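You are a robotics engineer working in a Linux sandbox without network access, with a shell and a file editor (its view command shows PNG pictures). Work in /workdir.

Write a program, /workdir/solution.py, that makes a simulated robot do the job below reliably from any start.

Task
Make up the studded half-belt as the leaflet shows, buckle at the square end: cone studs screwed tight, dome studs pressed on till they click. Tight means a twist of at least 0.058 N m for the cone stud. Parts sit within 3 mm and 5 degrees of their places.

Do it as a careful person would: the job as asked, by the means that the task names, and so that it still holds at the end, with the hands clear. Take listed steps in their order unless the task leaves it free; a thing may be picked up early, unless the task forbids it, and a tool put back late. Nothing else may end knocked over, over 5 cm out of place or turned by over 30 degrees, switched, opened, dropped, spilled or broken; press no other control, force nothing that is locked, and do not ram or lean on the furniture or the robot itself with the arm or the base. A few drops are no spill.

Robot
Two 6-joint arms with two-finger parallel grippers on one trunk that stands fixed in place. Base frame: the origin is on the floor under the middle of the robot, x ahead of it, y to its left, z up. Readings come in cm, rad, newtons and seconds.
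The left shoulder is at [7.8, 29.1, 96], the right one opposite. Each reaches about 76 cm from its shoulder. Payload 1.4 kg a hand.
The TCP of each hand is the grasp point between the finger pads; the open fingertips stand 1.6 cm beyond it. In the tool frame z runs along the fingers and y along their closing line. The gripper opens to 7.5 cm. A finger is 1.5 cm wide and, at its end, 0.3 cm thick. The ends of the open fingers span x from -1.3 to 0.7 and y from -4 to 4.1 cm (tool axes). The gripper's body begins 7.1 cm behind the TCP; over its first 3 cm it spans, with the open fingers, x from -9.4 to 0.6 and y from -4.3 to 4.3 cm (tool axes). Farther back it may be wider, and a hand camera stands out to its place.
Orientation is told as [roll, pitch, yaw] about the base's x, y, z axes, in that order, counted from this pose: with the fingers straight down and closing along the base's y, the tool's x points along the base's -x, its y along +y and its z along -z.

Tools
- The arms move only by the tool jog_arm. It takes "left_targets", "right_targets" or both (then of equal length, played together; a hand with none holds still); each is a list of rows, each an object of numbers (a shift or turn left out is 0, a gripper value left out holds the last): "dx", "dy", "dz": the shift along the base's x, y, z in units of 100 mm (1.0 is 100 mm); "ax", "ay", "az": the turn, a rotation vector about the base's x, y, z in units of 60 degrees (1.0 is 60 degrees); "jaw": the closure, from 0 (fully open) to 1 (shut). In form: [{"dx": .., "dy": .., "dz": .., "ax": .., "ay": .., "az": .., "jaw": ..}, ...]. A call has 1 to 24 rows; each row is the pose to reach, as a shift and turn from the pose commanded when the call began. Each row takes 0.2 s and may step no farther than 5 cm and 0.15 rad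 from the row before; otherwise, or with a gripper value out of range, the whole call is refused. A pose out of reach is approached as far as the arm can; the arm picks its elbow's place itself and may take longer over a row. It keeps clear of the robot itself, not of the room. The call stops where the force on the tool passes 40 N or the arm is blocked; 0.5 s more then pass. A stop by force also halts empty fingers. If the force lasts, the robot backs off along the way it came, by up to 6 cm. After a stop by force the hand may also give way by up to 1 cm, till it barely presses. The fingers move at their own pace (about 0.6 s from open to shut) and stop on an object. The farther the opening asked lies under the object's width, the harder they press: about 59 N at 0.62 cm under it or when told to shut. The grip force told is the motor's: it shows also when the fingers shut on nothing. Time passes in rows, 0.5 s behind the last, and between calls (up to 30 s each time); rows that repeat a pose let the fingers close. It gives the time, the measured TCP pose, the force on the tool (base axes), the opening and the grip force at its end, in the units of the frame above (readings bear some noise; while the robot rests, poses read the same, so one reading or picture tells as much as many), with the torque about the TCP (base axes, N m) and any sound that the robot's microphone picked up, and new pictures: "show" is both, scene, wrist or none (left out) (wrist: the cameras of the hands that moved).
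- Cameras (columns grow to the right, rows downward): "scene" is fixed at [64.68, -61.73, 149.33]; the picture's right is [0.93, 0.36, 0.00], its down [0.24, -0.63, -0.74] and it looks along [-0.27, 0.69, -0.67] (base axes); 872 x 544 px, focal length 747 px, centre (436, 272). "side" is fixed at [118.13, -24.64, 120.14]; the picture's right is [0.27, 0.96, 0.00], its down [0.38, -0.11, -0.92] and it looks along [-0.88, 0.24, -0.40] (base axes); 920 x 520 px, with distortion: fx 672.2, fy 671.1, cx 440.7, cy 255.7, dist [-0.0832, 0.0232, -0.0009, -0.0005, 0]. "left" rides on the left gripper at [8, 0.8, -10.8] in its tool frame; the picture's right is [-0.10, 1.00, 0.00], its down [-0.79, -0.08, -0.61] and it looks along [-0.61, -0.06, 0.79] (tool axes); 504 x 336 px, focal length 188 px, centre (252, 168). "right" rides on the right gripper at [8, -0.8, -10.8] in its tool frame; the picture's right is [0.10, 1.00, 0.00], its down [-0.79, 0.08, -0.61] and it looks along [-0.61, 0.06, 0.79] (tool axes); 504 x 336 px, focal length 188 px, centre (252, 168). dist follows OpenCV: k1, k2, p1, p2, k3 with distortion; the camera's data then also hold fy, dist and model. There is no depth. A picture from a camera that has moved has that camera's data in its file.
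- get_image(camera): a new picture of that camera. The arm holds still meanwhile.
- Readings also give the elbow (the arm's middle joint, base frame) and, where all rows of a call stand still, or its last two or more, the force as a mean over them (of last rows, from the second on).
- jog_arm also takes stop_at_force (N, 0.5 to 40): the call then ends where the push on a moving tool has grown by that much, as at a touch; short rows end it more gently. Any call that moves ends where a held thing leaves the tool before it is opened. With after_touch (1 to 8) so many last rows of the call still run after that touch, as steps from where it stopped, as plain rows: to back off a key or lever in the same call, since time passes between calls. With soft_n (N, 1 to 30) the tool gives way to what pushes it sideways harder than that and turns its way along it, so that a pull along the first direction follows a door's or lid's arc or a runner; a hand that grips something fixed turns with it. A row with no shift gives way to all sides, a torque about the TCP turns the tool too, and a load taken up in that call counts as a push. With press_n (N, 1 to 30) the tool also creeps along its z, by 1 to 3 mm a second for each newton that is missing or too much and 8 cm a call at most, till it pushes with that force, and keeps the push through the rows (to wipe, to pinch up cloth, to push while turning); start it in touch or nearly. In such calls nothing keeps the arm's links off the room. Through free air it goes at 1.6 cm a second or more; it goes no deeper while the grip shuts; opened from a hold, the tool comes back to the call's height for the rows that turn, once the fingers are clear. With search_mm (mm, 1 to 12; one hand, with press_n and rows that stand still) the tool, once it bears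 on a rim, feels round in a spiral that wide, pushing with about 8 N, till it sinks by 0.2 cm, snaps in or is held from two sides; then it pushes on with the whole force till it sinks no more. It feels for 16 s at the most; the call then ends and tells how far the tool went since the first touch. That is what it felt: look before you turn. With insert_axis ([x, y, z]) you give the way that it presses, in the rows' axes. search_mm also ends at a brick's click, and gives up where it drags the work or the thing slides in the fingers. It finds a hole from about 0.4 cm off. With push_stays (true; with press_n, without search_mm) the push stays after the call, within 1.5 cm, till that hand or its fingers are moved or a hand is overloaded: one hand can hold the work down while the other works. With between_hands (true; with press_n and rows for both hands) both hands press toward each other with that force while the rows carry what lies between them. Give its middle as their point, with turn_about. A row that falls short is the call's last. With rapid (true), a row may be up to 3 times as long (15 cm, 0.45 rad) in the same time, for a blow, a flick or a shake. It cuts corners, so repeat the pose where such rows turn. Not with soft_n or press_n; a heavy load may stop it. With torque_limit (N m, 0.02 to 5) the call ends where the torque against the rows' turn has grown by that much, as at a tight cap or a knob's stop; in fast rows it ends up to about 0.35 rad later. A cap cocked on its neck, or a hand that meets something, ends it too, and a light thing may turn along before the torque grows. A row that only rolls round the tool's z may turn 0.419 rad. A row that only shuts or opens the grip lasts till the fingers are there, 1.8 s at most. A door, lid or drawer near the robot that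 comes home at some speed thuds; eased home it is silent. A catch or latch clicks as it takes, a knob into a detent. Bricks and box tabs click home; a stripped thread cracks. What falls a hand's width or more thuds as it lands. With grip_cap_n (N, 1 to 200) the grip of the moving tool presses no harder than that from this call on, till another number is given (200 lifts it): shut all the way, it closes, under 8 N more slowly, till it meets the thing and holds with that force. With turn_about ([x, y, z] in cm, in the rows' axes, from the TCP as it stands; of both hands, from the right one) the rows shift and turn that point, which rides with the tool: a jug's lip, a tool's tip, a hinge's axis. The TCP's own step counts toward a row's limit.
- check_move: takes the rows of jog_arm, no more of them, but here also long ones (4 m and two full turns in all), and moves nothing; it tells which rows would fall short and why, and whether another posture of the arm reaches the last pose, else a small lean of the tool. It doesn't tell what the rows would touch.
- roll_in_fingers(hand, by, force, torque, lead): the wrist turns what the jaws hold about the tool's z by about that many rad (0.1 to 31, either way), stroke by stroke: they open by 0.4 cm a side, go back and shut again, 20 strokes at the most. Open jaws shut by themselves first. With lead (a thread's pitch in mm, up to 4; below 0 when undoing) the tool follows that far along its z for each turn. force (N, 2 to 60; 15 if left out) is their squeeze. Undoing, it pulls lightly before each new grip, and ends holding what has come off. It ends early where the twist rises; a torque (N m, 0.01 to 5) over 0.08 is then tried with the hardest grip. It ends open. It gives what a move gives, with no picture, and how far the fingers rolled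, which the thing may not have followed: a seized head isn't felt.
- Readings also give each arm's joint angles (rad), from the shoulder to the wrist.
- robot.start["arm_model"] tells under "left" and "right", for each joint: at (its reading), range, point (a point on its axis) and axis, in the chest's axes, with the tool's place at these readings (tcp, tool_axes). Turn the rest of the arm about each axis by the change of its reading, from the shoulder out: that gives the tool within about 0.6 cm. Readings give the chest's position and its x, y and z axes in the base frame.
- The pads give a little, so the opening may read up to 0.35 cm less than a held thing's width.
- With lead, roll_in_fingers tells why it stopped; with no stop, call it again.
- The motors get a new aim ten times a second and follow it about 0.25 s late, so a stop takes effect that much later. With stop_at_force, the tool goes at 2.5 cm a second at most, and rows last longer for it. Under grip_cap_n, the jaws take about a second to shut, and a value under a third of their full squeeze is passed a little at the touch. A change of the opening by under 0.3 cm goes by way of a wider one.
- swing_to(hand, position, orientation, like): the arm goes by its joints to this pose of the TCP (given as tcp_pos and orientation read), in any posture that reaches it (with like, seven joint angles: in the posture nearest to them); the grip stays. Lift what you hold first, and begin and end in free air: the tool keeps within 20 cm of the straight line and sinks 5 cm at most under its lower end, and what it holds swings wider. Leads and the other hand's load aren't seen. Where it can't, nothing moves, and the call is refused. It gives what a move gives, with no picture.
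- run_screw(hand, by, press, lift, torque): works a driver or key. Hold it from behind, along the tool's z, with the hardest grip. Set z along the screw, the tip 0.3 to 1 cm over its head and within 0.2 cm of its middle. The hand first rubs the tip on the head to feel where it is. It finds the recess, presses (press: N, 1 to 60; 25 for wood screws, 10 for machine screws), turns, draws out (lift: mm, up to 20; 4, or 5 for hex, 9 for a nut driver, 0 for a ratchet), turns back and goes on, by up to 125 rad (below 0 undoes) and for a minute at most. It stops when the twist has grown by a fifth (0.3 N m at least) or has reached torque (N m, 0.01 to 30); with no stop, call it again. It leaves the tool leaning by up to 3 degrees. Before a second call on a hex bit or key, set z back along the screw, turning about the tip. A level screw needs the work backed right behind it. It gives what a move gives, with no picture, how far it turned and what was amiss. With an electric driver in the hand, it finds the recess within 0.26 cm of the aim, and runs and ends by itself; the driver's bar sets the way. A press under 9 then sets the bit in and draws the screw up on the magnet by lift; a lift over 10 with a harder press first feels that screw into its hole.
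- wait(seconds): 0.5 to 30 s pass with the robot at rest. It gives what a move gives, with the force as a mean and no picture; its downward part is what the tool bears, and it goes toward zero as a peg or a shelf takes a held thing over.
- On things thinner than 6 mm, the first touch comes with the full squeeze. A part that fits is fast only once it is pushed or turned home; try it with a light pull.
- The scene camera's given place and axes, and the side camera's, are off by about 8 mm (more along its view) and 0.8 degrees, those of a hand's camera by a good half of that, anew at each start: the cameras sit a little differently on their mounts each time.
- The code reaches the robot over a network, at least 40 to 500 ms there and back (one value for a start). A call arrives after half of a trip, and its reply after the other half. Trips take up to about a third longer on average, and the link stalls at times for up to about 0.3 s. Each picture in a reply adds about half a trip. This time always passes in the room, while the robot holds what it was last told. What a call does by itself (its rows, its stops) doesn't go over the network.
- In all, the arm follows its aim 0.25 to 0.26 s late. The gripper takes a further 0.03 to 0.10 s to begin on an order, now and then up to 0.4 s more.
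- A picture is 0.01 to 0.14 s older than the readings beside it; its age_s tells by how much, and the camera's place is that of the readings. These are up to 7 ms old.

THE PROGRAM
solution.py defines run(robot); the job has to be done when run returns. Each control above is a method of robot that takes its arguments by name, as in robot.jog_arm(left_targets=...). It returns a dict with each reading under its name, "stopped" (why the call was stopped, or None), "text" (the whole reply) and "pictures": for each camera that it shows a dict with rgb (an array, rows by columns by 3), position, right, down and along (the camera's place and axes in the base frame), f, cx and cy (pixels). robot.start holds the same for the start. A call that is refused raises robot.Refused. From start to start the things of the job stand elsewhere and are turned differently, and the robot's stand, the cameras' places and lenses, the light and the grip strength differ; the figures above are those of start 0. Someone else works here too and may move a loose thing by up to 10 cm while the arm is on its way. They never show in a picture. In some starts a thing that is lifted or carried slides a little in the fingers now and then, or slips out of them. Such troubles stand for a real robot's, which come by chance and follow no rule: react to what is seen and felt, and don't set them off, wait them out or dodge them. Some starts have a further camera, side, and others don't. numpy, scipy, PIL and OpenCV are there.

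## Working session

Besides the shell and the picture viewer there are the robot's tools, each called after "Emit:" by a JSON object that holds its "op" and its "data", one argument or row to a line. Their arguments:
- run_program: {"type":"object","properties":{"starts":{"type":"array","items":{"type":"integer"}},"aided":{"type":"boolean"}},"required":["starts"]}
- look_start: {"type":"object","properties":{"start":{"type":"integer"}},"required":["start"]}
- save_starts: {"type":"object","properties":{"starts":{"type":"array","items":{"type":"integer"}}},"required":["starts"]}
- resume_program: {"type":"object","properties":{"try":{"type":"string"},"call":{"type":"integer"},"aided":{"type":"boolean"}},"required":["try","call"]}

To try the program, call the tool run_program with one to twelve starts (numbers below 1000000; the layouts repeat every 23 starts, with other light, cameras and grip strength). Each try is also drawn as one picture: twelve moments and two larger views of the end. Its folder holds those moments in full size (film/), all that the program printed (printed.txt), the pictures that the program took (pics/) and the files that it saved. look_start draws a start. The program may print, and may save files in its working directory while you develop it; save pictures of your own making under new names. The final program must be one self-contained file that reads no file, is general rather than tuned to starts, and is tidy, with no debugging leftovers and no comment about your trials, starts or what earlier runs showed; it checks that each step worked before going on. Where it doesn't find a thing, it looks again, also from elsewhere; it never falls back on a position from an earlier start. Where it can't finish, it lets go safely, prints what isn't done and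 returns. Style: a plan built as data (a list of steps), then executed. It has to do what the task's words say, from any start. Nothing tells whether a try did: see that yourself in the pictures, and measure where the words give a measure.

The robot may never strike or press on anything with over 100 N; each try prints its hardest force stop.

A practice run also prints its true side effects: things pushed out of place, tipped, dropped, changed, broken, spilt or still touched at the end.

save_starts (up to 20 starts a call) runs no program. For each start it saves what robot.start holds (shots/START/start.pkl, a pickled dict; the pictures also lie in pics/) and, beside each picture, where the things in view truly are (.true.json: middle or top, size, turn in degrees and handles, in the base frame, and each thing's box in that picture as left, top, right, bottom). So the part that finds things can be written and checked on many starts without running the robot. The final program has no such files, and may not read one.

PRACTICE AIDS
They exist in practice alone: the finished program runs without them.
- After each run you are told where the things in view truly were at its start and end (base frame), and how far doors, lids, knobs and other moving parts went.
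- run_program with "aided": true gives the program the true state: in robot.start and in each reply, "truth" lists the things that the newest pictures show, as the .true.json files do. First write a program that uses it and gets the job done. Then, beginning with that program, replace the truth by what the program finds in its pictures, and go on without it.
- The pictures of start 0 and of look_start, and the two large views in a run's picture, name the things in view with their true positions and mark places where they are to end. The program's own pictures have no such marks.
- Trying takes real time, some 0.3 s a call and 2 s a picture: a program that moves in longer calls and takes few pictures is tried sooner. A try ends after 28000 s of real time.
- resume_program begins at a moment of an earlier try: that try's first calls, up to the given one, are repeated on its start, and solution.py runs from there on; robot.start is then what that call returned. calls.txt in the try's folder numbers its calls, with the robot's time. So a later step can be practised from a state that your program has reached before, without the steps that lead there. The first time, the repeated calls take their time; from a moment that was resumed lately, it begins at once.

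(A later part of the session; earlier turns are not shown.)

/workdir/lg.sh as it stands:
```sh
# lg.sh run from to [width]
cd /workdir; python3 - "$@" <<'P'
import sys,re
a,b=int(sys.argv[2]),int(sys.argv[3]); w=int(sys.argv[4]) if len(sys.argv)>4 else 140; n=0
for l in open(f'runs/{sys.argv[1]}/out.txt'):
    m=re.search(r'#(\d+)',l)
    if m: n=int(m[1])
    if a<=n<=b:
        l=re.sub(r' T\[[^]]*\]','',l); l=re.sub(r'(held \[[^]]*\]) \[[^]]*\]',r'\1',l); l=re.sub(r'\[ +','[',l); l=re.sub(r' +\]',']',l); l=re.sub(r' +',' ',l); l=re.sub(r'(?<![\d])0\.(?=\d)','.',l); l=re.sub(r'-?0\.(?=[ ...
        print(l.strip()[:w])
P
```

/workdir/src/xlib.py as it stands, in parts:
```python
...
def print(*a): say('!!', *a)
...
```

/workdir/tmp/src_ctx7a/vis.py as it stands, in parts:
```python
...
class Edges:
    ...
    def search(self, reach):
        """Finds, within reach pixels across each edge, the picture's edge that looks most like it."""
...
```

Emit:
{"op": "run_program", "data": {
  "starts": [47,146,150,59,6,28,201,202,203,204],
  "aided": true
}}

```text
start 47: the program ran to its end; ended at 117 s after 44 calls; force stops 1, the hardest at 48 N; side effects: none; picture: runs/043_start47/film.png
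truly, at the start (base frame, cm): buckle tab middle [37.5, -5.1, 75.5], turned -38.0 degrees; ring tab middle [61.8, -25.7, 75.5], turned 142.0 degrees; filler strip middle [72.0, -3.5, 75.5], turned -46.0 degrees; face strap middle [56.8, 10.6, 75.4], turned -50.0 degrees; rosette washer middle [48.7, -9.4, 75.3], turned -41.0 degrees; rosette washer middle [52.9, -13.1, 75.3], turned -41.0 degrees; cone stud middle [38.3, -14.6, 75.0], turned -115.0 degrees; cone stud middle [50.9, -19.7, 75.0], turned -10.0 degrees; cone stud middle [41.2, -16.3, 75.0], turned -32.0 degrees; cone stud middle [49.8, -24.5, 75.0], turned -126.0 degrees; dome stud middle [43.1, -0.7, 74.6], turned 170.0 degrees; dome stud middle [46.8, -16.5, 74.6], turned -19.0 degrees; dome stud middle [55.9, -18.7, 74.6], turned 132.0 degrees; brown box lid flap middle [25.3, 23.5, 74.1], turned to 0.0 degrees (shut 90.0, open 0.0); strap rest middle [37.6, -5.2, 74.6], turned -38.0 degrees; brown box lid middle [19.4, 29.4, 74.1], turned to 0.0 degrees (shut 90.0, open 0.0)
truly, at the end (base frame, cm): buckle tab middle [48.8, 2.8, 75.1], turned -45.0 degrees; ring tab middle [61.8, -25.7, 75.5], turned 142.0 degrees; filler strip middle [72.0, -3.5, 75.5], turned -46.0 degrees; face strap middle [56.8, 10.6, 75.4], turned -50.0 degrees; rosette washer middle [48.7, -9.4, 75.3], turned -41.0 degrees; rosette washer middle [52.9, -13.1, 75.3], turned -41.0 degrees; cone stud middle [38.3, -14.6, 75.0], turned -115.0 degrees; cone stud middle [50.9, -19.7, 75.0], turned -10.0 degrees; cone stud middle [41.2, -16.3, 75.0], turned -32.0 degrees; cone stud middle [49.8, -24.5, 75.0], turned -126.0 degrees; dome stud middle [43.1, -0.7, 74.6], turned 170.0 degrees; dome stud middle [46.8, -16.5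, 74.6], turned -19.0 degrees; dome stud middle [55.9, -18.7, 74.6], turned 132.0 degrees; brown box left lid wing middle [26.9, 36.5, 74.1], turned to 0.0 degrees (shut 90.0, open 0.0); brown box left back ear middle [21.1, 43.6, 74.1], turned to 0.0 degrees (shut 90.0, open 0.0); brown box lid middle [19.4, 29.4, 74.1], turned to 0.0 degrees (shut 90.0, open 0.0)
truly, parts that move: brown box lid flap turns from 90 (shut) to 0 (open) degrees: 0 at the start, 0 to 0 on the way, 0 at the end; brown box lid turns from 90 (shut) to 0 (open) degrees: 0 at the start, 0 to 0 on the way, 0 at the end; brown box left lid wing turns from 90 (shut) to 0 (open) degrees: 0 at the start, 0 to 0 on the way, 0 at the end; brown box left back ear turns from 90 (shut) to 0 (open) degrees: 0 at the start, 0 to 0 on the way, 0 at the end

start 146: the program ran to its end; ended at 1186 s after 481 calls; force stops 0; side effects: none; picture: runs/043_start146/film.png
truly, at the start (base frame, cm): buckle tab middle [23.0, 11.9, 75.5], turned -39.0 degrees; ring tab middle [46.0, -13.6, 75.5], turned 132.0 degrees; filler strip middle [66.2, 2.9, 75.5], turned -67.0 degrees; face strap middle [47.8, 20.8, 75.4], turned -40.0 degrees; rosette washer middle [37.4, 1.2, 75.3], turned -34.0 degrees; rosette washer middle [42.1, -1.9, 75.3], turned -34.0 degrees; cone stud middle [26.4, 1.9, 75.0], turned 57.0 degrees; cone stud middle [29.4, -0.2, 75.0], turned -15.0 degrees; cone stud middle [37.0, -4.6, 75.0], turned -83.0 degrees; cone stud middle [38.4, -14.1, 75.0], turned -154.0 degrees; dome stud middle [32.4, -3.6, 74.6], turned -74.0 degrees; dome stud middle [33.7, 6.4, 74.6], turned 29.0 degrees; dome stud middle [36.0, -8.6, 74.6], turned -29.0 degrees; strap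 rest middle [23.1, 11.8, 74.6], turned -39.0 degrees; washer rest middle [39.8, -0.4, 74.6], turned -34.0 degrees; strap rest middle [45.9, -13.5, 74.6], turned -48.0 degrees
truly, at the end (base frame, cm): buckle tab middle [37.6, 15.3, 75.1], turned -47.0 degrees; ring tab middle [52.3, -0.5, 75.1], turned 133.0 degrees; filler strip middle [45.2, 7.2, 75.1], turned -47.0 degrees; face strap middle [45.2, 7.2, 75.6], turned -47.0 degrees; rosette washer middle [37.6, 15.4, 75.9], turned -36.0 degrees; rosette washer middle [52.8, -1.0, 75.9], turned 120.0 degrees; cone stud middle [37.5, 15.4, 77.1], turned 67.0 degrees; cone stud middle [40.4, 12.3, 76.8], turned -3.0 degrees; cone stud middle [52.8, -1.1, 77.1], turned -111.0 degrees; cone stud middle [49.9, 2.0, 76.8], turned -139.0 degrees; dome stud middle [45.2, 7.2, 76.4], turned -47.0 degrees; dome stud middle [47.5, 4.7, 76.4], turned 42.0 degrees; dome stud middle [42.8, 9.6, 76.4], turned -1.0 degrees; brown box left lid wing middle [16.3, 47.1, 74.1], turned to 0.0 degrees (shut 90.0, open 0.0); brown box lid flap middle [14.7, 34.1, 74.1], turned to 0.0 degrees (shut 90.0, open 0.0); brown box lid middle [8.8, 40.0, 74.1], turned to 0.0 degrees (shut 90.0, open 0.0)
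truly, parts that move: brown box left lid wing turns from 90 (shut) to 0 (open) degrees: 0 at the start, 0 to 0 on the way, 0 at the end; brown box lid flap turns from 90 (shut) to 0 (open) degrees: 0 at the start, 0 to 0 on the way, 0 at the end; brown box lid turns from 90 (shut) to 0 (open) degrees: 0 at the start, 0 to 0 on the way, 0 at the end

start 150: the program ran to its end; ended at 988 s after 397 calls; force stops 0; side effects: none; picture: runs/043_start150/film.png
truly, at the start (base frame, cm): buckle tab middle [40.4, 16.0, 75.5], turned -96.0 degrees; ring tab middle [39.8, -22.5, 75.5], turned 81.0 degrees; filler strip middle [62.7, -12.8, 75.5], turned -101.0 degrees; face strap middle [61.6, 13.0, 75.4], turned -90.0 degrees; rosette washer middle [43.2, -0.7, 75.3], turned -90.0 degrees; rosette washer middle [43.2, -6.3, 75.3], turned -90.0 degrees; cone stud middle [34.8, 2.0, 75.0], turned -144.0 degrees; cone stud middle [38.3, -10.7, 75.0], turned -121.0 degrees; cone stud middle [35.1, -3.1, 75.0], turned 25.0 degrees; cone stud middle [32.8, -17.2, 75.0], turned -2.0 degrees; dome stud middle [39.5, 5.3, 74.6], turned 173.0 degrees; dome stud middle [38.5, -2.0, 74.6], turned -106.0 degrees; dome stud middle [39.4, -5.7, 74.6], turned -100.0 degrees; strap rest middle [40.4, 15.8, 74.6], turned -96.0 degrees; strap rest middle [39.8, -22.4, 74.6], turned -99.0 degrees; washer rest middle [43.2, -3.5, 74.6], turned -90.0 degrees
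truly, at the end (base frame, cm): buckle tab middle [54.6, 6.2, 75.1], turned -133.0 degrees; ring tab middle [39.9, -9.4, 75.1], turned 47.0 degrees; filler strip middle [47.0, -1.8, 75.1], turned -133.0 degrees; face strap middle [47.1, -1.7, 75.6], turned -133.0 degrees; rosette washer middle [54.7, 6.3, 75.9], turned -76.0 degrees; rosette washer middle [39.4, -9.9, 75.9], turned -173.0 degrees; cone stud middle [51.9, 3.3, 77.0], turned -24.0 degrees; cone stud middle [39.4, -9.9, 77.1], turned 160.0 degrees; cone stud middle [42.3, -6.9, 76.8], turned -66.0 degrees; cone stud middle [33.0, -16.9, 75.0], turned 1.0 degrees; dome stud middle [39.5, 5.3, 74.6], turned 173.0 degrees; dome stud middle [38.5, -2.0, 74.6], turned -106.0 degrees; dome stud middle [37.9, -4.9, 74.6], turned -89.0 degrees; brown box right lid wing middle [39.2, 46.8, 74.1], turned to 0.0 degrees (shut 90.0, open 0.0); brown box lid flap middle [49.5, 38.7, 74.1], turned to 0.0 degrees (shut 90.0, open 0.0); brown box lid middle [49.5, 47.0, 74.1], turned to 0.0 degrees (shut 90.0, open 0.0)
truly, parts that move: brown box right lid wing turns from 90 (shut) to 0 (open) degrees: 0 at the start, 0 to 0 on the way, 0 at the end; brown box right back ear turns from 90 (shut) to 0 (open) degrees: 0 at the start, 0 to 0 on the way, 0 at the end; brown box lid flap turns from 90 (shut) to 0 (open) degrees: 0 at the start, 0 to 0 on the way, 0 at the end; brown box lid turns from 90 (shut) to 0 (open) degrees: 0 at the start, 0 to 0 on the way, 0 at the end

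start 59: the program ran to its end; ended at 1326 s after 545 calls; force stops 0; side effects: none; picture: runs/043_start59/film.png
truly, at the start (base frame, cm): buckle tab middle [32.6, 5.3, 75.5], turned -58.0 degrees; ring tab middle [54.9, -22.0, 75.5], turned 140.0 degrees; filler strip middle [74.1, -7.3, 75.5], turned -28.0 degrees; face strap middle [56.2, 12.4, 75.4], turned -51.0 degrees; rosette washer middle [45.5, -6.9, 75.3], turned -37.0 degrees; rosette washer middle [49.9, -10.3, 75.3], turned -37.0 degrees; cone stud middle [25.4, 1.5, 75.0], turned 84.0 degrees; cone stud middle [35.2, -6.1, 75.0], turned 11.0 degrees; cone stud middle [37.7, -12.8, 75.0], turned -90.0 degrees; cone stud middle [51.5, -27.6, 75.0], turned -18.0 degrees; dome stud middle [39.7, -5.5, 74.6], turned -16.0 degrees; dome stud middle [41.4, -10.9, 74.6], turned -20.0 degrees; dome stud middle [49.2, -15.7, 74.6], turned -56.0 degrees; strap rest middle [32.7, 5.2, 74.6], turned -58.0 degrees; washer rest middle [47.7, -8.6, 74.6], turned -37.0 degrees; brown box lid flap middle [21.8, 27.0, 74.1], turned to 0.0 degrees (shut 90.0, open 0.0)
truly, at the end (base frame, cm): buckle tab middle [45.1, 6.7, 75.1], turned -43.0 degrees; ring tab middle [60.8, -7.9, 75.1], turned 137.0 degrees; filler strip middle [53.1, -0.8, 75.1], turned -43.0 degrees; face strap middle [53.2, -0.8, 75.6], turned -43.0 degrees; rosette washer middle [45.0, 6.8, 75.9], turned -10.0 degrees; rosette washer middle [61.4, -8.4, 75.9], turned 146.0 degrees; cone stud middle [44.9, 6.8, 77.1], turned 111.0 degrees; cone stud middle [48.0, 4.0, 76.8], turned 25.0 degrees; cone stud middle [58.2, -5.6, 76.8], turned -99.0 degrees; cone stud middle [61.3, -8.4, 77.1], turned -18.0 degrees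; dome stud middle [53.1, -0.8, 76.4], turned 1.0 degrees; dome stud middle [50.6, 1.5, 76.4], turned -3.0 degrees; dome stud middle [55.6, -3.1, 76.4], turned -40.0 degrees; brown box left lid wing middle [23.4, 40.0, 74.1], turned to 0.0 degrees (shut 90.0, open 0.0); brown box left back ear middle [17.6, 47.2, 74.1], turned to 0.0 degrees (shut 90.0, open 0.0); brown box lid middle [15.9, 32.9, 74.1], turned to 0.0 degrees (shut 90.0, open 0.0)
truly, parts that move: brown box lid flap turns from 90 (shut) to 0 (open) degrees: 0 at the start, 0 to 0 on the way, 0 at the end; brown box left lid wing turns from 90 (shut) to 0 (open) degrees: 0 at the start, 0 to 0 on the way, 0 at the end; brown box left back ear turns from 90 (shut) to 0 (open) degrees: 0 at the start, 0 to 0 on the way, 0 at the end; brown box lid turns from 90 (shut) to 0 (open) degrees: 0 at the start, 0 to 0 on the way, 0 at the end

start 6: the program ran to its end; ended at 1385 s after 525 calls; force stops 0; side effects: none; picture: runs/043_start6/film.png
truly, at the start (base frame, cm): buckle tab middle [28.5, 9.5, 75.5], turned -25.0 degrees; ring tab middle [56.5, -16.8, 75.5], turned 140.0 degrees; filler strip middle [72.7, 0.8, 75.5], turned -57.0 degrees; face strap middle [52.7, 20.7, 75.4], turned -45.0 degrees; rosette washer middle [48.1, -0.9, 75.3], turned -47.0 degrees; rosette washer middle [52.0, -5.0, 75.3], turned -47.0 degrees; cone stud middle [36.1, 3.5, 75.0], turned -51.0 degrees; cone stud middle [41.5, 2.0, 75.0], turned -37.0 degrees; cone stud middle [38.3, -4.7, 75.0], turned 61.0 degrees; cone stud middle [46.2, -12.5, 75.0], turned 15.0 degrees; dome stud middle [44.8, 3.3, 74.6], turned 152.0 degrees; dome stud middle [43.9, -4.1, 74.6], turned -51.0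 degrees; dome stud middle [41.6, -8.3, 74.6], turned -50.0 degrees; strap rest middle [28.6, 9.4, 74.6], turned -25.0 degrees; brown box lid flap middle [21.8, 34.1, 74.1], turned to 0.0 degrees (shut 90.0, open 0.0); backing strap middle [52.7, 6.0, 75.6], turned -45.0 degrees
truly, at the end (base frame, cm): buckle tab middle [45.1, 14.3, 75.1], turned -46.0 degrees; ring tab middle [60.1, -1.1, 75.1], turned 134.0 degrees; filler strip middle [52.8, 6.4, 75.1], turned -46.0 degrees; face strap middle [52.7, 6.4, 75.6], turned -46.0 degrees; rosette washer middle [45.0, 14.5, 75.9], turned 5.0 degrees; rosette washer middle [60.6, -1.6, 75.9], turned -35.0 degrees; cone stud middle [47.9, 11.4, 76.8], turned -42.0 degrees; cone stud middle [57.7, 1.4, 76.8], turned -48.0 degrees; cone stud middle [45.0, 14.4, 77.1], turned 74.0 degrees; cone stud middle [60.6, -1.6, 77.1], turned -8.0 degrees; dome stud middle [55.1, 4.0, 76.4], turned 152.0 degrees; dome stud middle [52.8, 6.4, 76.4], turned -38.0 degrees; dome stud middle [50.4, 8.8, 76.4], turned -37.0 degrees; brown box lid flap middle [21.8, 34.1, 74.1], turned to 0.0 degrees (shut 90.0, open 0.0); brown box left lid wing middle [23.4, 47.1, 74.1], turned to 0.0 degrees (shut 90.0, open 0.0); brown box lid middle [15.9, 40.0, 74.1], turned to 0.0 degrees (shut 90.0, open 0.0)
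truly, parts that move: brown box lid flap turns from 90 (shut) to 0 (open) degrees: 0 at the start, 0 to 0 on the way, 0 at the end; brown box left lid wing turns from 90 (shut) to 0 (open) degrees: 0 at the start, 0 to 0 on the way, 0 at the end; brown box lid turns from 90 (shut) to 0 (open) degrees: 0 at the start, 0 to 0 on the way, 0 at the end

start 28: the program ran to its end; ended at 1323 s after 587 calls; force stops 0; side effects: none; picture: runs/043_start28/film.png
truly, at the start (base frame, cm): buckle tab middle [34.8, 14.2, 75.5], turned -96.0 degrees; ring tab middle [40.7, -22.4, 75.5], turned 96.0 degrees; filler strip middle [65.9, -21.7, 75.5], turned -75.0 degrees; face strap middle [62.3, 9.2, 75.4], turned -96.0 degrees; rosette washer middle [43.2, -0.7, 75.3], turned -90.0 degrees; rosette washer middle [43.2, -6.3, 75.3], turned -90.0 degrees; cone stud middle [36.5, -0.1, 75.0], turned -96.0 degrees; cone stud middle [32.4, 4.2, 75.0], turned 3.0 degrees; cone stud middle [35.4, -3.5, 75.0], turned -76.0 degrees; cone stud middle [34.2, -17.3, 75.0], turned 6.0 degrees; dome stud middle [43.0, 8.4, 74.6], turned 14.0 degrees; dome stud middle [37.7, 4.2, 74.6], turned 31.0 degrees; dome stud middle [43.5, -12.1, 74.6], turned -38.0 degrees; strap rest middle [34.8, 14.0, 74.6], turned -96.0 degrees; strap rest middle [40.7, -22.3, 74.6], turned -84.0 degrees; washer rest middle [43.2, -3.5, 74.6], turned -90.0 degrees
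truly, at the end (base frame, cm): buckle tab middle [51.4, 8.2, 75.1], turned -91.0 degrees; ring tab middle [51.2, -13.2, 75.1], turned 89.0 degrees; filler strip middle [51.3, -2.9, 75.1], turned -90.0 degrees; face strap middle [51.2, -2.8, 75.6], turned -91.0 degrees; rosette washer middle [51.3, 8.3, 75.9], turned 117.0 degrees; rosette washer middle [51.1, -14.1, 75.9], turned -157.0 degrees; cone stud middle [51.3, 4.1, 76.8], turned -124.0 degrees; cone stud middle [51.4, 8.3, 77.1], turned 14.0 degrees; cone stud middle [51.2, -9.9, 76.8], turned -101.0 degrees; cone stud middle [51.1, -14.1, 77.1], turned -84.0 degrees; dome stud middle [51.2, -2.9, 76.4], turned -1.0 degrees; dome stud middle [51.3, 0.5, 76.4], turned 31.0 degrees; dome stud middle [51.2, -6.3, 76.4], turned -40.0 degrees; brown box right lid wing middle [39.2, 46.8, 74.1], turned to 0.0 degrees (shut 90.0, open 0.0); brown box right back ear middle [38.2, 55.9, 74.1], turned to 0.0 degrees (shut 90.0, open 0.0); brown box lid flap middle [49.5, 38.7, 74.1], turned to 0.0 degrees (shut 90.0, open 0.0)
truly, parts that move: brown box right lid wing turns from 90 (shut) to 0 (open) degrees: 0 at the start, 0 to 0 on the way, 0 at the end; brown box right back ear turns from 90 (shut) to 0 (open) degrees: 0 at the start, 0 to 0 on the way, 0 at the end; brown box lid flap turns from 90 (shut) to 0 (open) degrees: 0 at the start, 0 to 0 on the way, 0 at the end

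start 201: the program ran to its end; ended at 1678 s after 638 calls; force stops 0; side effects: none; picture: runs/043_start201/film.png
truly, at the start (base frame, cm): buckle tab middle [35.1, 1.3, 75.5], turned -37.0 degrees; ring tab middle [62.6, -24.8, 75.5], turned 145.0 degrees; filler strip middle [76.0, -7.0, 75.5], turned -18.0 degrees; face strap middle [61.5, 7.6, 75.4], turned -32.0 degrees; rosette washer middle [52.0, -12.4, 75.3], turned -48.0 degrees; rosette washer middle [55.7, -16.6, 75.3], turned -48.0 degrees; cone stud middle [46.4, -10.1, 75.0], turned 103.0 degrees; cone stud middle [43.6, -12.5, 75.0], turned -67.0 degrees; cone stud middle [53.3, -28.2, 75.0], turned -17.0 degrees; cone stud middle [42.4, -17.8, 75.0], turned -62.0 degrees; dome stud middle [42.4, -4.3, 74.6], turned -139.0 degrees; dome stud middle [42.1, -8.7, 74.6], turned -47.0 degrees; dome stud middle [48.6, -19.3, 74.6], turned -109.0 degrees; strap rest middle [35.3, 1.2, 74.6], turned -37.0 degrees; brown box lid flap middle [25.3, 23.5, 74.1], turned to 0.0 degrees (shut 90.0, open 0.0); washer rest middle [53.9, -14.5, 74.6], turned -48.0 degrees
truly, at the end (base frame, cm): buckle tab middle [50.4, 4.7, 75.1], turned -46.0 degrees; ring tab middle [65.3, -10.6, 75.1], turned 134.0 degrees; filler strip middle [58.0, -3.1, 75.1], turned -46.0 degrees; face strap middle [58.0, -3.1, 75.6], turned -46.0 degrees; rosette washer middle [50.2, 4.9, 75.9], turned 180.0 degrees; rosette washer middle [65.8, -11.2, 75.9], turned 133.0 degrees; cone stud middle [65.8, -11.2, 77.1], turned 73.0 degrees; cone stud middle [62.9, -8.2, 76.8], turned -89.0 degrees; cone stud middle [50.2, 4.9, 77.1], turned 5.0 degrees; cone stud middle [53.2, 1.8, 76.8], turned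 -60.0 degrees; dome stud middle [55.7, -0.7, 76.4], turned -132.0 degrees; dome stud middle [58.0, -3.2, 76.4], turned -47.0 degrees; dome stud middle [60.4, -5.6, 76.4], turned -124.0 degrees; brown box left lid wing middle [26.9, 36.5, 74.1], turned to 0.0 degrees (shut 90.0, open 0.0); brown box left back ear middle [21.1, 43.6, 74.1], turned to 0.0 degrees (shut 90.0, open 0.0); box leaflet middle [32.8, 61.1, 87.3], turned -45.0 degrees
truly, parts that move: brown box lid flap turns from 90 (shut) to 0 (open) degrees: 0 at the start, 0 to 0 on the way, 0 at the end; brown box left lid wing turns from 90 (shut) to 0 (open) degrees: 0 at the start, 0 to 0 on the way, 0 at the end; brown box left back ear turns from 90 (shut) to 0 (open) degrees: 0 at the start, 0 to 0 on the way, 0 at the end; brown box lid turns from 90 (shut) to 0 (open) degrees: 0 at the start, 0 to 0 on the way, 0 at the end

start 202: the program ran to its end; ended at 1572 s after 625 calls; force stops 0; side effects: none; picture: runs/043_start202/film.png
truly, at the start (base frame, cm): buckle tab middle [35.4, -0.2, 75.5], turned -71.0 degrees; ring tab middle [60.6, -24.1, 75.5], turned 135.0 degrees; filler strip middle [76.0, -6.9, 75.5], turned -48.0 degrees; face strap middle [57.6, 9.8, 75.4], turned -50.0 degrees; rosette washer middle [48.8, -9.3, 75.3], turned -40.0 degrees; rosette washer middle [53.1, -12.9, 75.3], turned -40.0 degrees; cone stud middle [37.9, -10.9, 75.0], turned -75.0 degrees; cone stud middle [41.1, -15.4, 75.0], turned -105.0 degrees; cone stud middle [44.6, -19.7, 75.0], turned 95.0 degrees; cone stud middle [55.0, -32.0, 75.0], turned -131.0 degrees; dome stud middle [42.2, -9.8, 74.6], turned -85.0 degrees; dome stud middle [46.2, -16.3, 74.6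], turned -54.0 degrees; dome stud middle [50.4, -18.0, 74.6], turned -15.0 degrees; strap rest middle [35.4, -0.4, 74.6], turned -71.0 degrees; brown box lid flap middle [25.3, 23.5, 74.1], turned to 0.0 degrees (shut 90.0, open 0.0); washer rest middle [50.9, -11.1, 74.6], turned -40.0 degrees
truly, at the end (base frame, cm): buckle tab middle [47.7, 4.0, 75.1], turned -46.0 degrees; ring tab middle [62.6, -11.4, 75.1], turned 134.0 degrees; filler strip middle [55.3, -3.9, 75.1], turned -46.0 degrees; face strap middle [55.3, -3.9, 75.6], turned -46.0 degrees; rosette washer middle [47.6, 4.1, 75.9], turned -12.0 degrees; rosette washer middle [63.2, -11.9, 75.9], turned -142.0 degrees; cone stud middle [50.5, 1.1, 76.8], turned -66.0 degrees; cone stud middle [60.2, -8.9, 76.8], turned -111.0 degrees; cone stud middle [63.2, -11.9, 77.1], turned 79.0 degrees; cone stud middle [47.6, 4.1, 77.1], turned -106.0 degrees; dome stud middle [55.4, -3.9, 76.4], turned -85.0 degrees; dome stud middle [53.0, -1.4, 76.4], turned -40.0 degrees; dome stud middle [57.7, -6.3, 76.4], turned -1.0 degrees; brown box left lid wing middle [26.9, 36.5, 74.1], turned to 0.0 degrees (shut 90.0, open 0.0); brown box left back ear middle [21.1, 43.6, 74.1], turned to 0.0 degrees (shut 90.0, open 0.0); brown box lid middle [19.4, 29.4, 74.1], turned to 0.0 degrees (shut 90.0, open 0.0)
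truly, parts that move: brown box lid flap turns from 90 (shut) to 0 (open) degrees: 0 at the start, 0 to 0 on the way, 0 at the end; brown box left lid wing turns from 90 (shut) to 0 (open) degrees: 0 at the start, 0 to 0 on the way, 0 at the end; brown box left back ear turns from 90 (shut) to 0 (open) degrees: 0 at the start, 0 to 0 on the way, 0 at the end; brown box lid turns from 90 (shut) to 0 (open) degrees: 0 at the start, 0 to 0 on the way, 0 at the end

start 203: the program ran to its end; ended at 1296 s after 545 calls; force stops 0; side effects: none; picture: runs/043_start203/film.png
truly, at the start (base frame, cm): buckle tab middle [29.7, 16.3, 75.5], turned -76.0 degrees; ring tab middle [54.1, -13.2, 75.5], turned 136.0 degrees; filler strip middle [68.7, 6.3, 75.5], turned -68.0 degrees; face strap middle [50.7, 22.8, 75.4], turned -37.0 degrees; rosette washer middle [45.2, 1.3, 75.3], turned -47.0 degrees; rosette washer middle [49.0, -2.8, 75.3], turned -47.0 degrees; cone stud middle [32.8, -0.2, 75.0], turned 176.0 degrees; cone stud middle [35.0, 5.2, 75.0], turned -31.0 degrees; cone stud middle [43.8, -11.8, 75.0], turned -45.0 degrees; cone stud middle [40.6, -8.1, 75.0], turned 115.0 degrees; dome stud middle [42.0, 5.7, 74.6], turned 85.0 degrees; dome stud middle [38.5, -4.7, 74.6], turned -37.0 degrees; dome stud middle [43.7, -4.1, 74.6], turned -90.0 degrees; strap rest middle [29.8, 16.1, 74.6], turned -76.0 degrees; strap rest middle [50.7, 22.8, 74.6], turned -37.0 degrees; brown box lid flap middle [21.8, 34.1, 74.1], turned to 0.0 degrees (shut 90.0, open 0.0)
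truly, at the end (base frame, cm): buckle tab middle [44.6, 15.2, 75.1], turned -49.0 degrees; ring tab middle [58.6, -1.0, 75.1], turned 131.0 degrees; filler strip middle [51.9, 6.8, 75.1], turned -49.0 degrees; face strap middle [51.8, 6.8, 75.6], turned -49.0 degrees; rosette washer middle [44.4, 15.3, 75.9], turned -41.0 degrees; rosette washer middle [59.2, -1.7, 75.9], turned 28.0 degrees; cone stud middle [44.4, 15.2, 77.1], turned -177.0 degrees; cone stud middle [47.2, 12.1, 76.8], turned -34.0 degrees; cone stud middle [59.1, -1.7, 77.1], turned -56.0 degrees; cone stud middle [56.4, 1.5, 76.8], turned 115.0 degrees; dome stud middle [51.8, 6.8, 76.4], turned 98.0 degrees; dome stud middle [49.6, 9.3, 76.4], turned -25.0 degrees; dome stud middle [54.0, 4.2, 76.4], turned -49.0 degrees; brown box left lid wing middle [23.4, 47.1, 74.1], turned to 0.0 degrees (shut 90.0, open 0.0); brown box lid flap middle [21.8, 34.1, 74.1], turned to 0.0 degrees (shut 90.0, open 0.0); brown box lid middle [15.9, 40.0, 74.1], turned to 0.0 degrees (shut 90.0, open 0.0)
truly, parts that move: brown box lid flap turns from 90 (shut) to 0 (open) degrees: 0 at the start, 0 to 0 on the way, 0 at the end; brown box left lid wing turns from 90 (shut) to 0 (open) degrees: 0 at the start, 0 to 0 on the way, 0 at the end; brown box lid turns from 90 (shut) to 0 (open) degrees: 0 at the start, 0 to 0 on the way, 0 at the end

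start 204: the program ran to its end; ended at 1413 s after 551 calls; force stops 0; side effects: none; picture: runs/043_start204/film.png
truly, at the start (base frame, cm): buckle tab middle [29.1, 3.2, 75.5], turned -15.0 degrees; ring tab middle [54.6, -25.2, 75.5], turned 145.0 degrees; filler strip middle [71.7, 1.7, 75.5], turned -37.0 degrees; face strap middle [55.7, 16.4, 75.4], turned -61.0 degrees; rosette washer middle [45.6, -6.4, 75.3], turned -51.0 degrees; rosette washer middle [49.2, -10.8, 75.3], turned -51.0 degrees; cone stud middle [37.9, -6.6, 75.0], turned -20.0 degrees; cone stud middle [34.6, -9.4, 75.0], turned -60.0 degrees; cone stud middle [44.0, -17.9, 75.0], turned 16.0 degrees; cone stud middle [47.2, -20.5, 75.0], turned -3.0 degrees; dome stud middle [36.4, -2.7, 74.6], turned 18.0 degrees; dome stud middle [39.9, -11.8, 74.6], turned -39.0 degrees; dome stud middle [52.1, -14.9, 74.6], turned 79.0 degrees; strap rest middle [29.2, 3.2, 74.6], turned -15.0 degrees; washer rest middle [47.4, -8.6, 74.6], turned -51.0 degrees; brown box lid flap middle [21.8, 27.0, 74.1], turned to 0.0 degrees (shut 90.0, open 0.0)
truly, at the end (base frame, cm): buckle tab middle [46.5, 8.7, 75.1], turned -56.0 degrees; ring tab middle [58.3, -9.3, 75.1], turned 123.0 degrees; filler strip middle [52.6, -0.5, 75.1], turned -57.0 degrees; face strap middle [52.6, -0.6, 75.6], turned -57.0 degrees; rosette washer middle [46.4, 8.8, 75.9], turned -48.0 degrees; rosette washer middle [58.7, -9.9, 75.9], turned -51.0 degrees; cone stud middle [48.7, 5.3, 76.8], turned -20.0 degrees; cone stud middle [43.3, 10.9, 75.5], turned -163.0 degrees; cone stud middle [56.4, -6.4, 76.8], turned -5.0 degrees; cone stud middle [58.7, -9.9, 77.1], turned -22.0 degrees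; dome stud middle [36.4, -2.7, 74.6], turned 18.0 degrees; dome stud middle [39.9, -11.8, 74.6], turned -39.0 degrees; dome stud middle [47.6, -15.2, 74.6], turned 79.0 degrees; brown box left lid wing middle [23.4, 40.0, 74.1], turned to 0.0 degrees (shut 90.0, open 0.0); brown box left back ear middle [17.6, 47.2, 74.1], turned to 0.0 degrees (shut 90.0, open 0.0); brown box lid middle [15.9, 32.9, 74.1], turned to 0.0 degrees (shut 90.0, open 0.0)
truly, parts that move: brown box lid flap turns from 90 (shut) to 0 (open) degrees: 0 at the start, 0 to 0 on the way, 0 at the end; brown box left lid wing turns from 90 (shut) to 0 (open) degrees: 0 at the start, 0 to 0 on the way, 0 at the end; brown box lid turns from 90 (shut) to 0 (open) degrees: 0 at the start, 0 to 0 on the way, 0 at the end; brown box left back ear turns from 90 (shut) to 0 (open) degrees: 0 at the start, 0 to 0 on the way, 0 at the end
```

```bash
cd /workdir; cat > brief.sh <<'E'
cd /workdir; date; n=${1:-$(ls runs | tail -1 | cut -d_ -f1)}; for d in runs/${n}_start*; do echo -n "${d#runs/}: "; python3 - $d <<'P'
import sys,re
n=0;o=[];step=''
for l in open(sys.argv[1]+'/out.txt'):
    m=re.search(r'#(\d+)',l)
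    if m: n=m[1]
    if l.startswith('=='): step=l[3:7]+l.split('#')[0].split()[-1]+'#'+n
    if l.startswith('!! Trouble'): o.append(f'[{step} @{n}] '+l[12:70].strip())
    elif l.startswith('!!'): o.append(l[3:30].strip())
    elif re.match(r'\w*Error',l) or 'leant' in l or 'thud' in l or 'crack' in l: o.append(l[:90].strip())
print('; '.join(o))
P
done
E
sh brief.sh 043; sh lg.sh 043_start47 31 50 150 | head -14
```

```text
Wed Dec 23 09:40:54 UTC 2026
043_start146: The half-belt is made up.
043_start150: [cone-7.0#291 @325] the hand's camera does not show what it should; [cone-7.0#339 @340] the hand's camera does not show what it should; [cone-7.0#343 @348] the hand's camera does not show what it should; [cone-7.0#354 @354] the hand's camera does not show what it should; [cone-7.0#360 @362] the cone stud is not where it should be; [cone-7.0#364 @374] the backing strap is not where it should be; [cone-7.0#386 @389] the hand's camera does not show what it should; Not done: cone stud, cone s
043_start201: [dome3.4#528 @546] the dome stud did not click; The half-belt is made up.
043_start202: The half-belt is made up.
043_start203: [dome3.4#484 @485] the dome stud is not where it should be; The half-belt is made up.
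043_start204: [cone-11.2#377 @404] the cone stud is not where it should be; [cone-11.2#406 @416] the hand's camera does not show what it should; [cone-11.2#425 @435] the hand's camera does not show what it should; [cone-11.2#455 @466] the hand's camera does not show what it should; [cone-11.2#482 @492] the hand's camera does not show what it should; [cone-11.2#511 @514] no hand can take the cone stud to its place; [cone-11.2#516 @531] the hand's camera does not show what it should; Not done: cone stud, dome s
043_start28: [buck-9.1#11 @35] the buckle tab does not sit in its place; [buck-9.1#37 @41] the buckle tab is not where it should be; [buck-9.1#45 @49] the buckle tab is not where it should be; [cone11.2#196 @197] the cone stud is not where it should be; The half-belt is made up.
043_start47: [fill0.0#32 @34] stopped in row 5 (left hand): the force on the tool passed; [fill0.0#39 @39] no hand gets near enough to look; [fill0.0#40 @40] no hand gets near enough to look; [fill0.0#41 @41] no hand gets near enough to look; [fill0.0#42 @42] no hand gets near enough to look; [fill0.0#43 @43] no hand gets near enough to look; [fill0.0#44 @44] no hand gets near enough to look; Not done: filler strip, rin
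043_start59: The half-belt is made up.
043_start6: #45 the left forearm leant on something, up to 7 N; The half-belt is made up.
#32 l [-.08 -.01 -.16] .2 M.93
seat buckle tab True .93 [0 -.04 .05] .08 strap [0 -.02 0] .05 [[-.11 .07 -.03] foot .8 tilt 0 yaw -45.0]
== filler strip .0 #32 t=83.8 real=98
take Grip left cost 13.1 pitch 46 roll 14 at [-4.1 0 .6] from [9.96 11.93 1.17] to [0 -.02 1.93] spare 1.0 11.0
#33 l [-.69 -.49 .3] .6 M.93
#34 stopped in row 5 (left hand): the force on the tool passed its limit at 48 N (the readings are from after the
!! Trouble: stopped in row 5 (left hand): the force on the tool passed its limit at 48 N (the readings are from after the stop); the commanded pose is
== filler strip .0 #39 t=None real=137
!! Trouble: no hand gets near enough to look
== filler strip .0 #40 t=None real=139
!! Trouble: no hand gets near enough to look
== filler strip .0 #41 t=None real=141
!! Trouble: no hand gets near enough to look
== filler strip .0 #42 t=None real=143
```

```bash
cd /workdir/src; wc -l *.py; cat job.py
```

```text
   262 arm.py
    10 build.py
   210 cell.py
    18 cmd.py
    26 dbg.py
    11 ed.py
    36 fit2.py
    16 fr.py
   133 geom.py
   141 grasp.py
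    78 harness.py
    82 job.py
    11 ld.py
    20 mont.py
    11 moved.py
    12 off.py
    53 rp.py
   190 shapes.py
   241 skills.py
   159 survey.py
    18 t1.py
    22 t10.py
    14 t11.py
    15 t12.py
    24 t2.py
    14 t3.py
    15 t4.py
    11 t5.py
    12 t6.py
    25 t7.py
    19 t8.py
    16 t9.py
     7 tr.py
   280 vis.py
     8 x1.py
    18 x2.py
    21 x3.py
    15 x4.py
    11 x5.py
    20 x6.py
    17 x7.py
    34 xlib.py
     2 xw.py
  2358 total
from skills import *

# ---------------------------------------------------------------- the job

Step = namedtuple("Step", "part x z yaw screwed", defaults=(0.0, False))
ATTEMPTS = 7


def leaflet():
    """The steps in their order. x runs along the backing strap from its square end to its round end."""
    return [Step("buckle tab", -9.1, BACKING_TOP),
            Step("filler strip", 0.0, BACKING_TOP),
            Step("ring tab", 9.1, BACKING_TOP, np.pi),
            Step("face strap", 0.0, FILLER_TOP),
            *(Step("rosette washer", x, FACE_TOP) for x in (-11.2, 11.2)),
            *(Step("cone stud", x, WASHER_TOP if abs(x) > 10 else FACE_TOP, screwed=True) for x in (11.2, 7.0, -7.0, -11.2)),
            *(Step("dome stud", x, FACE_TOP) for x in (3.4, 0.0, -3.4))]


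def carry_out(bench, step, again):
    seat = Pose([step.x, 0, step.z], rot(step.yaw * UP))
    thing = bench.choose(step.part, seat)
    if not (again and is_on(bench, thing, seat)):
        put_on(bench, thing, seat)
    if step.screwed:
        screw_tight(bench, thing, seat)
    for arm in bench.arms:
        arm.clicked, arm.awkward = False, []


def prepare(bench, again):
    if not again:
        bench.survey()
    for arm in bench.arms[::-1]:
        bench.make_way(arm)
        bench.calibrate(arm)


def empty_hands(bench):
    """Puts back whatever is still held, unless it is on a post, and lifts the open hands clear."""
    for arm in bench.arms:
        if arm.held and bench.strap.distance(arm.held.at(holes(arm.held.kind))).min() > 0.03:
            with contextlib.suppress(Trouble):
                set_down(bench, arm.carry if isinstance(arm.carry.grip, Scoop) else arm.carry._replace(end=arm.carry.start))
        if arm.held:
            arm.lower(arm.tool.shifted(-arm.lowest(arm.tool) * UP))
            arm.release()
        if arm.lowest(arm.tool) < 4:
            arm.ease_off()
            arm.set_jaws(min(arm.opening + 1.2, FULL_OPENING))
            arm.slide(4 * UP)


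def persist(bench, action, kinds=()):
    """Tries an action till it works; in between, frees the hands and looks where everything is."""
    for attempt in range(ATTEMPTS):
        try:
            if attempt:
                empty_hands(bench)
                bench.survey(kinds)
            return action(attempt > 0)
        except (Trouble, bench.robot.Refused) as trouble:
            print("Trouble:", trouble)
            bench.forget(getattr(trouble, "lost", None))
            for arm in bench.arms:
                arm.awkward.append(arm.joints)
    raise Trouble("giving up")


def run(robot):
    bench, plan = Bench(robot), leaflet()
    try:
        persist(bench, functools.partial(prepare, bench))
        while plan:
            persist(bench, functools.partial(carry_out, bench, plan[0]), [plan[0].part])
            plan.pop(0)
    except Trouble:
        with contextlib.suppress(Trouble, robot.Refused):
            empty_hands(bench)
    with contextlib.suppress(Trouble, robot.Refused):
        bench.make_way()
    print("Not done: " + ", ".join(step.part for step in plan) if plan else "The half-belt is made up.")
```

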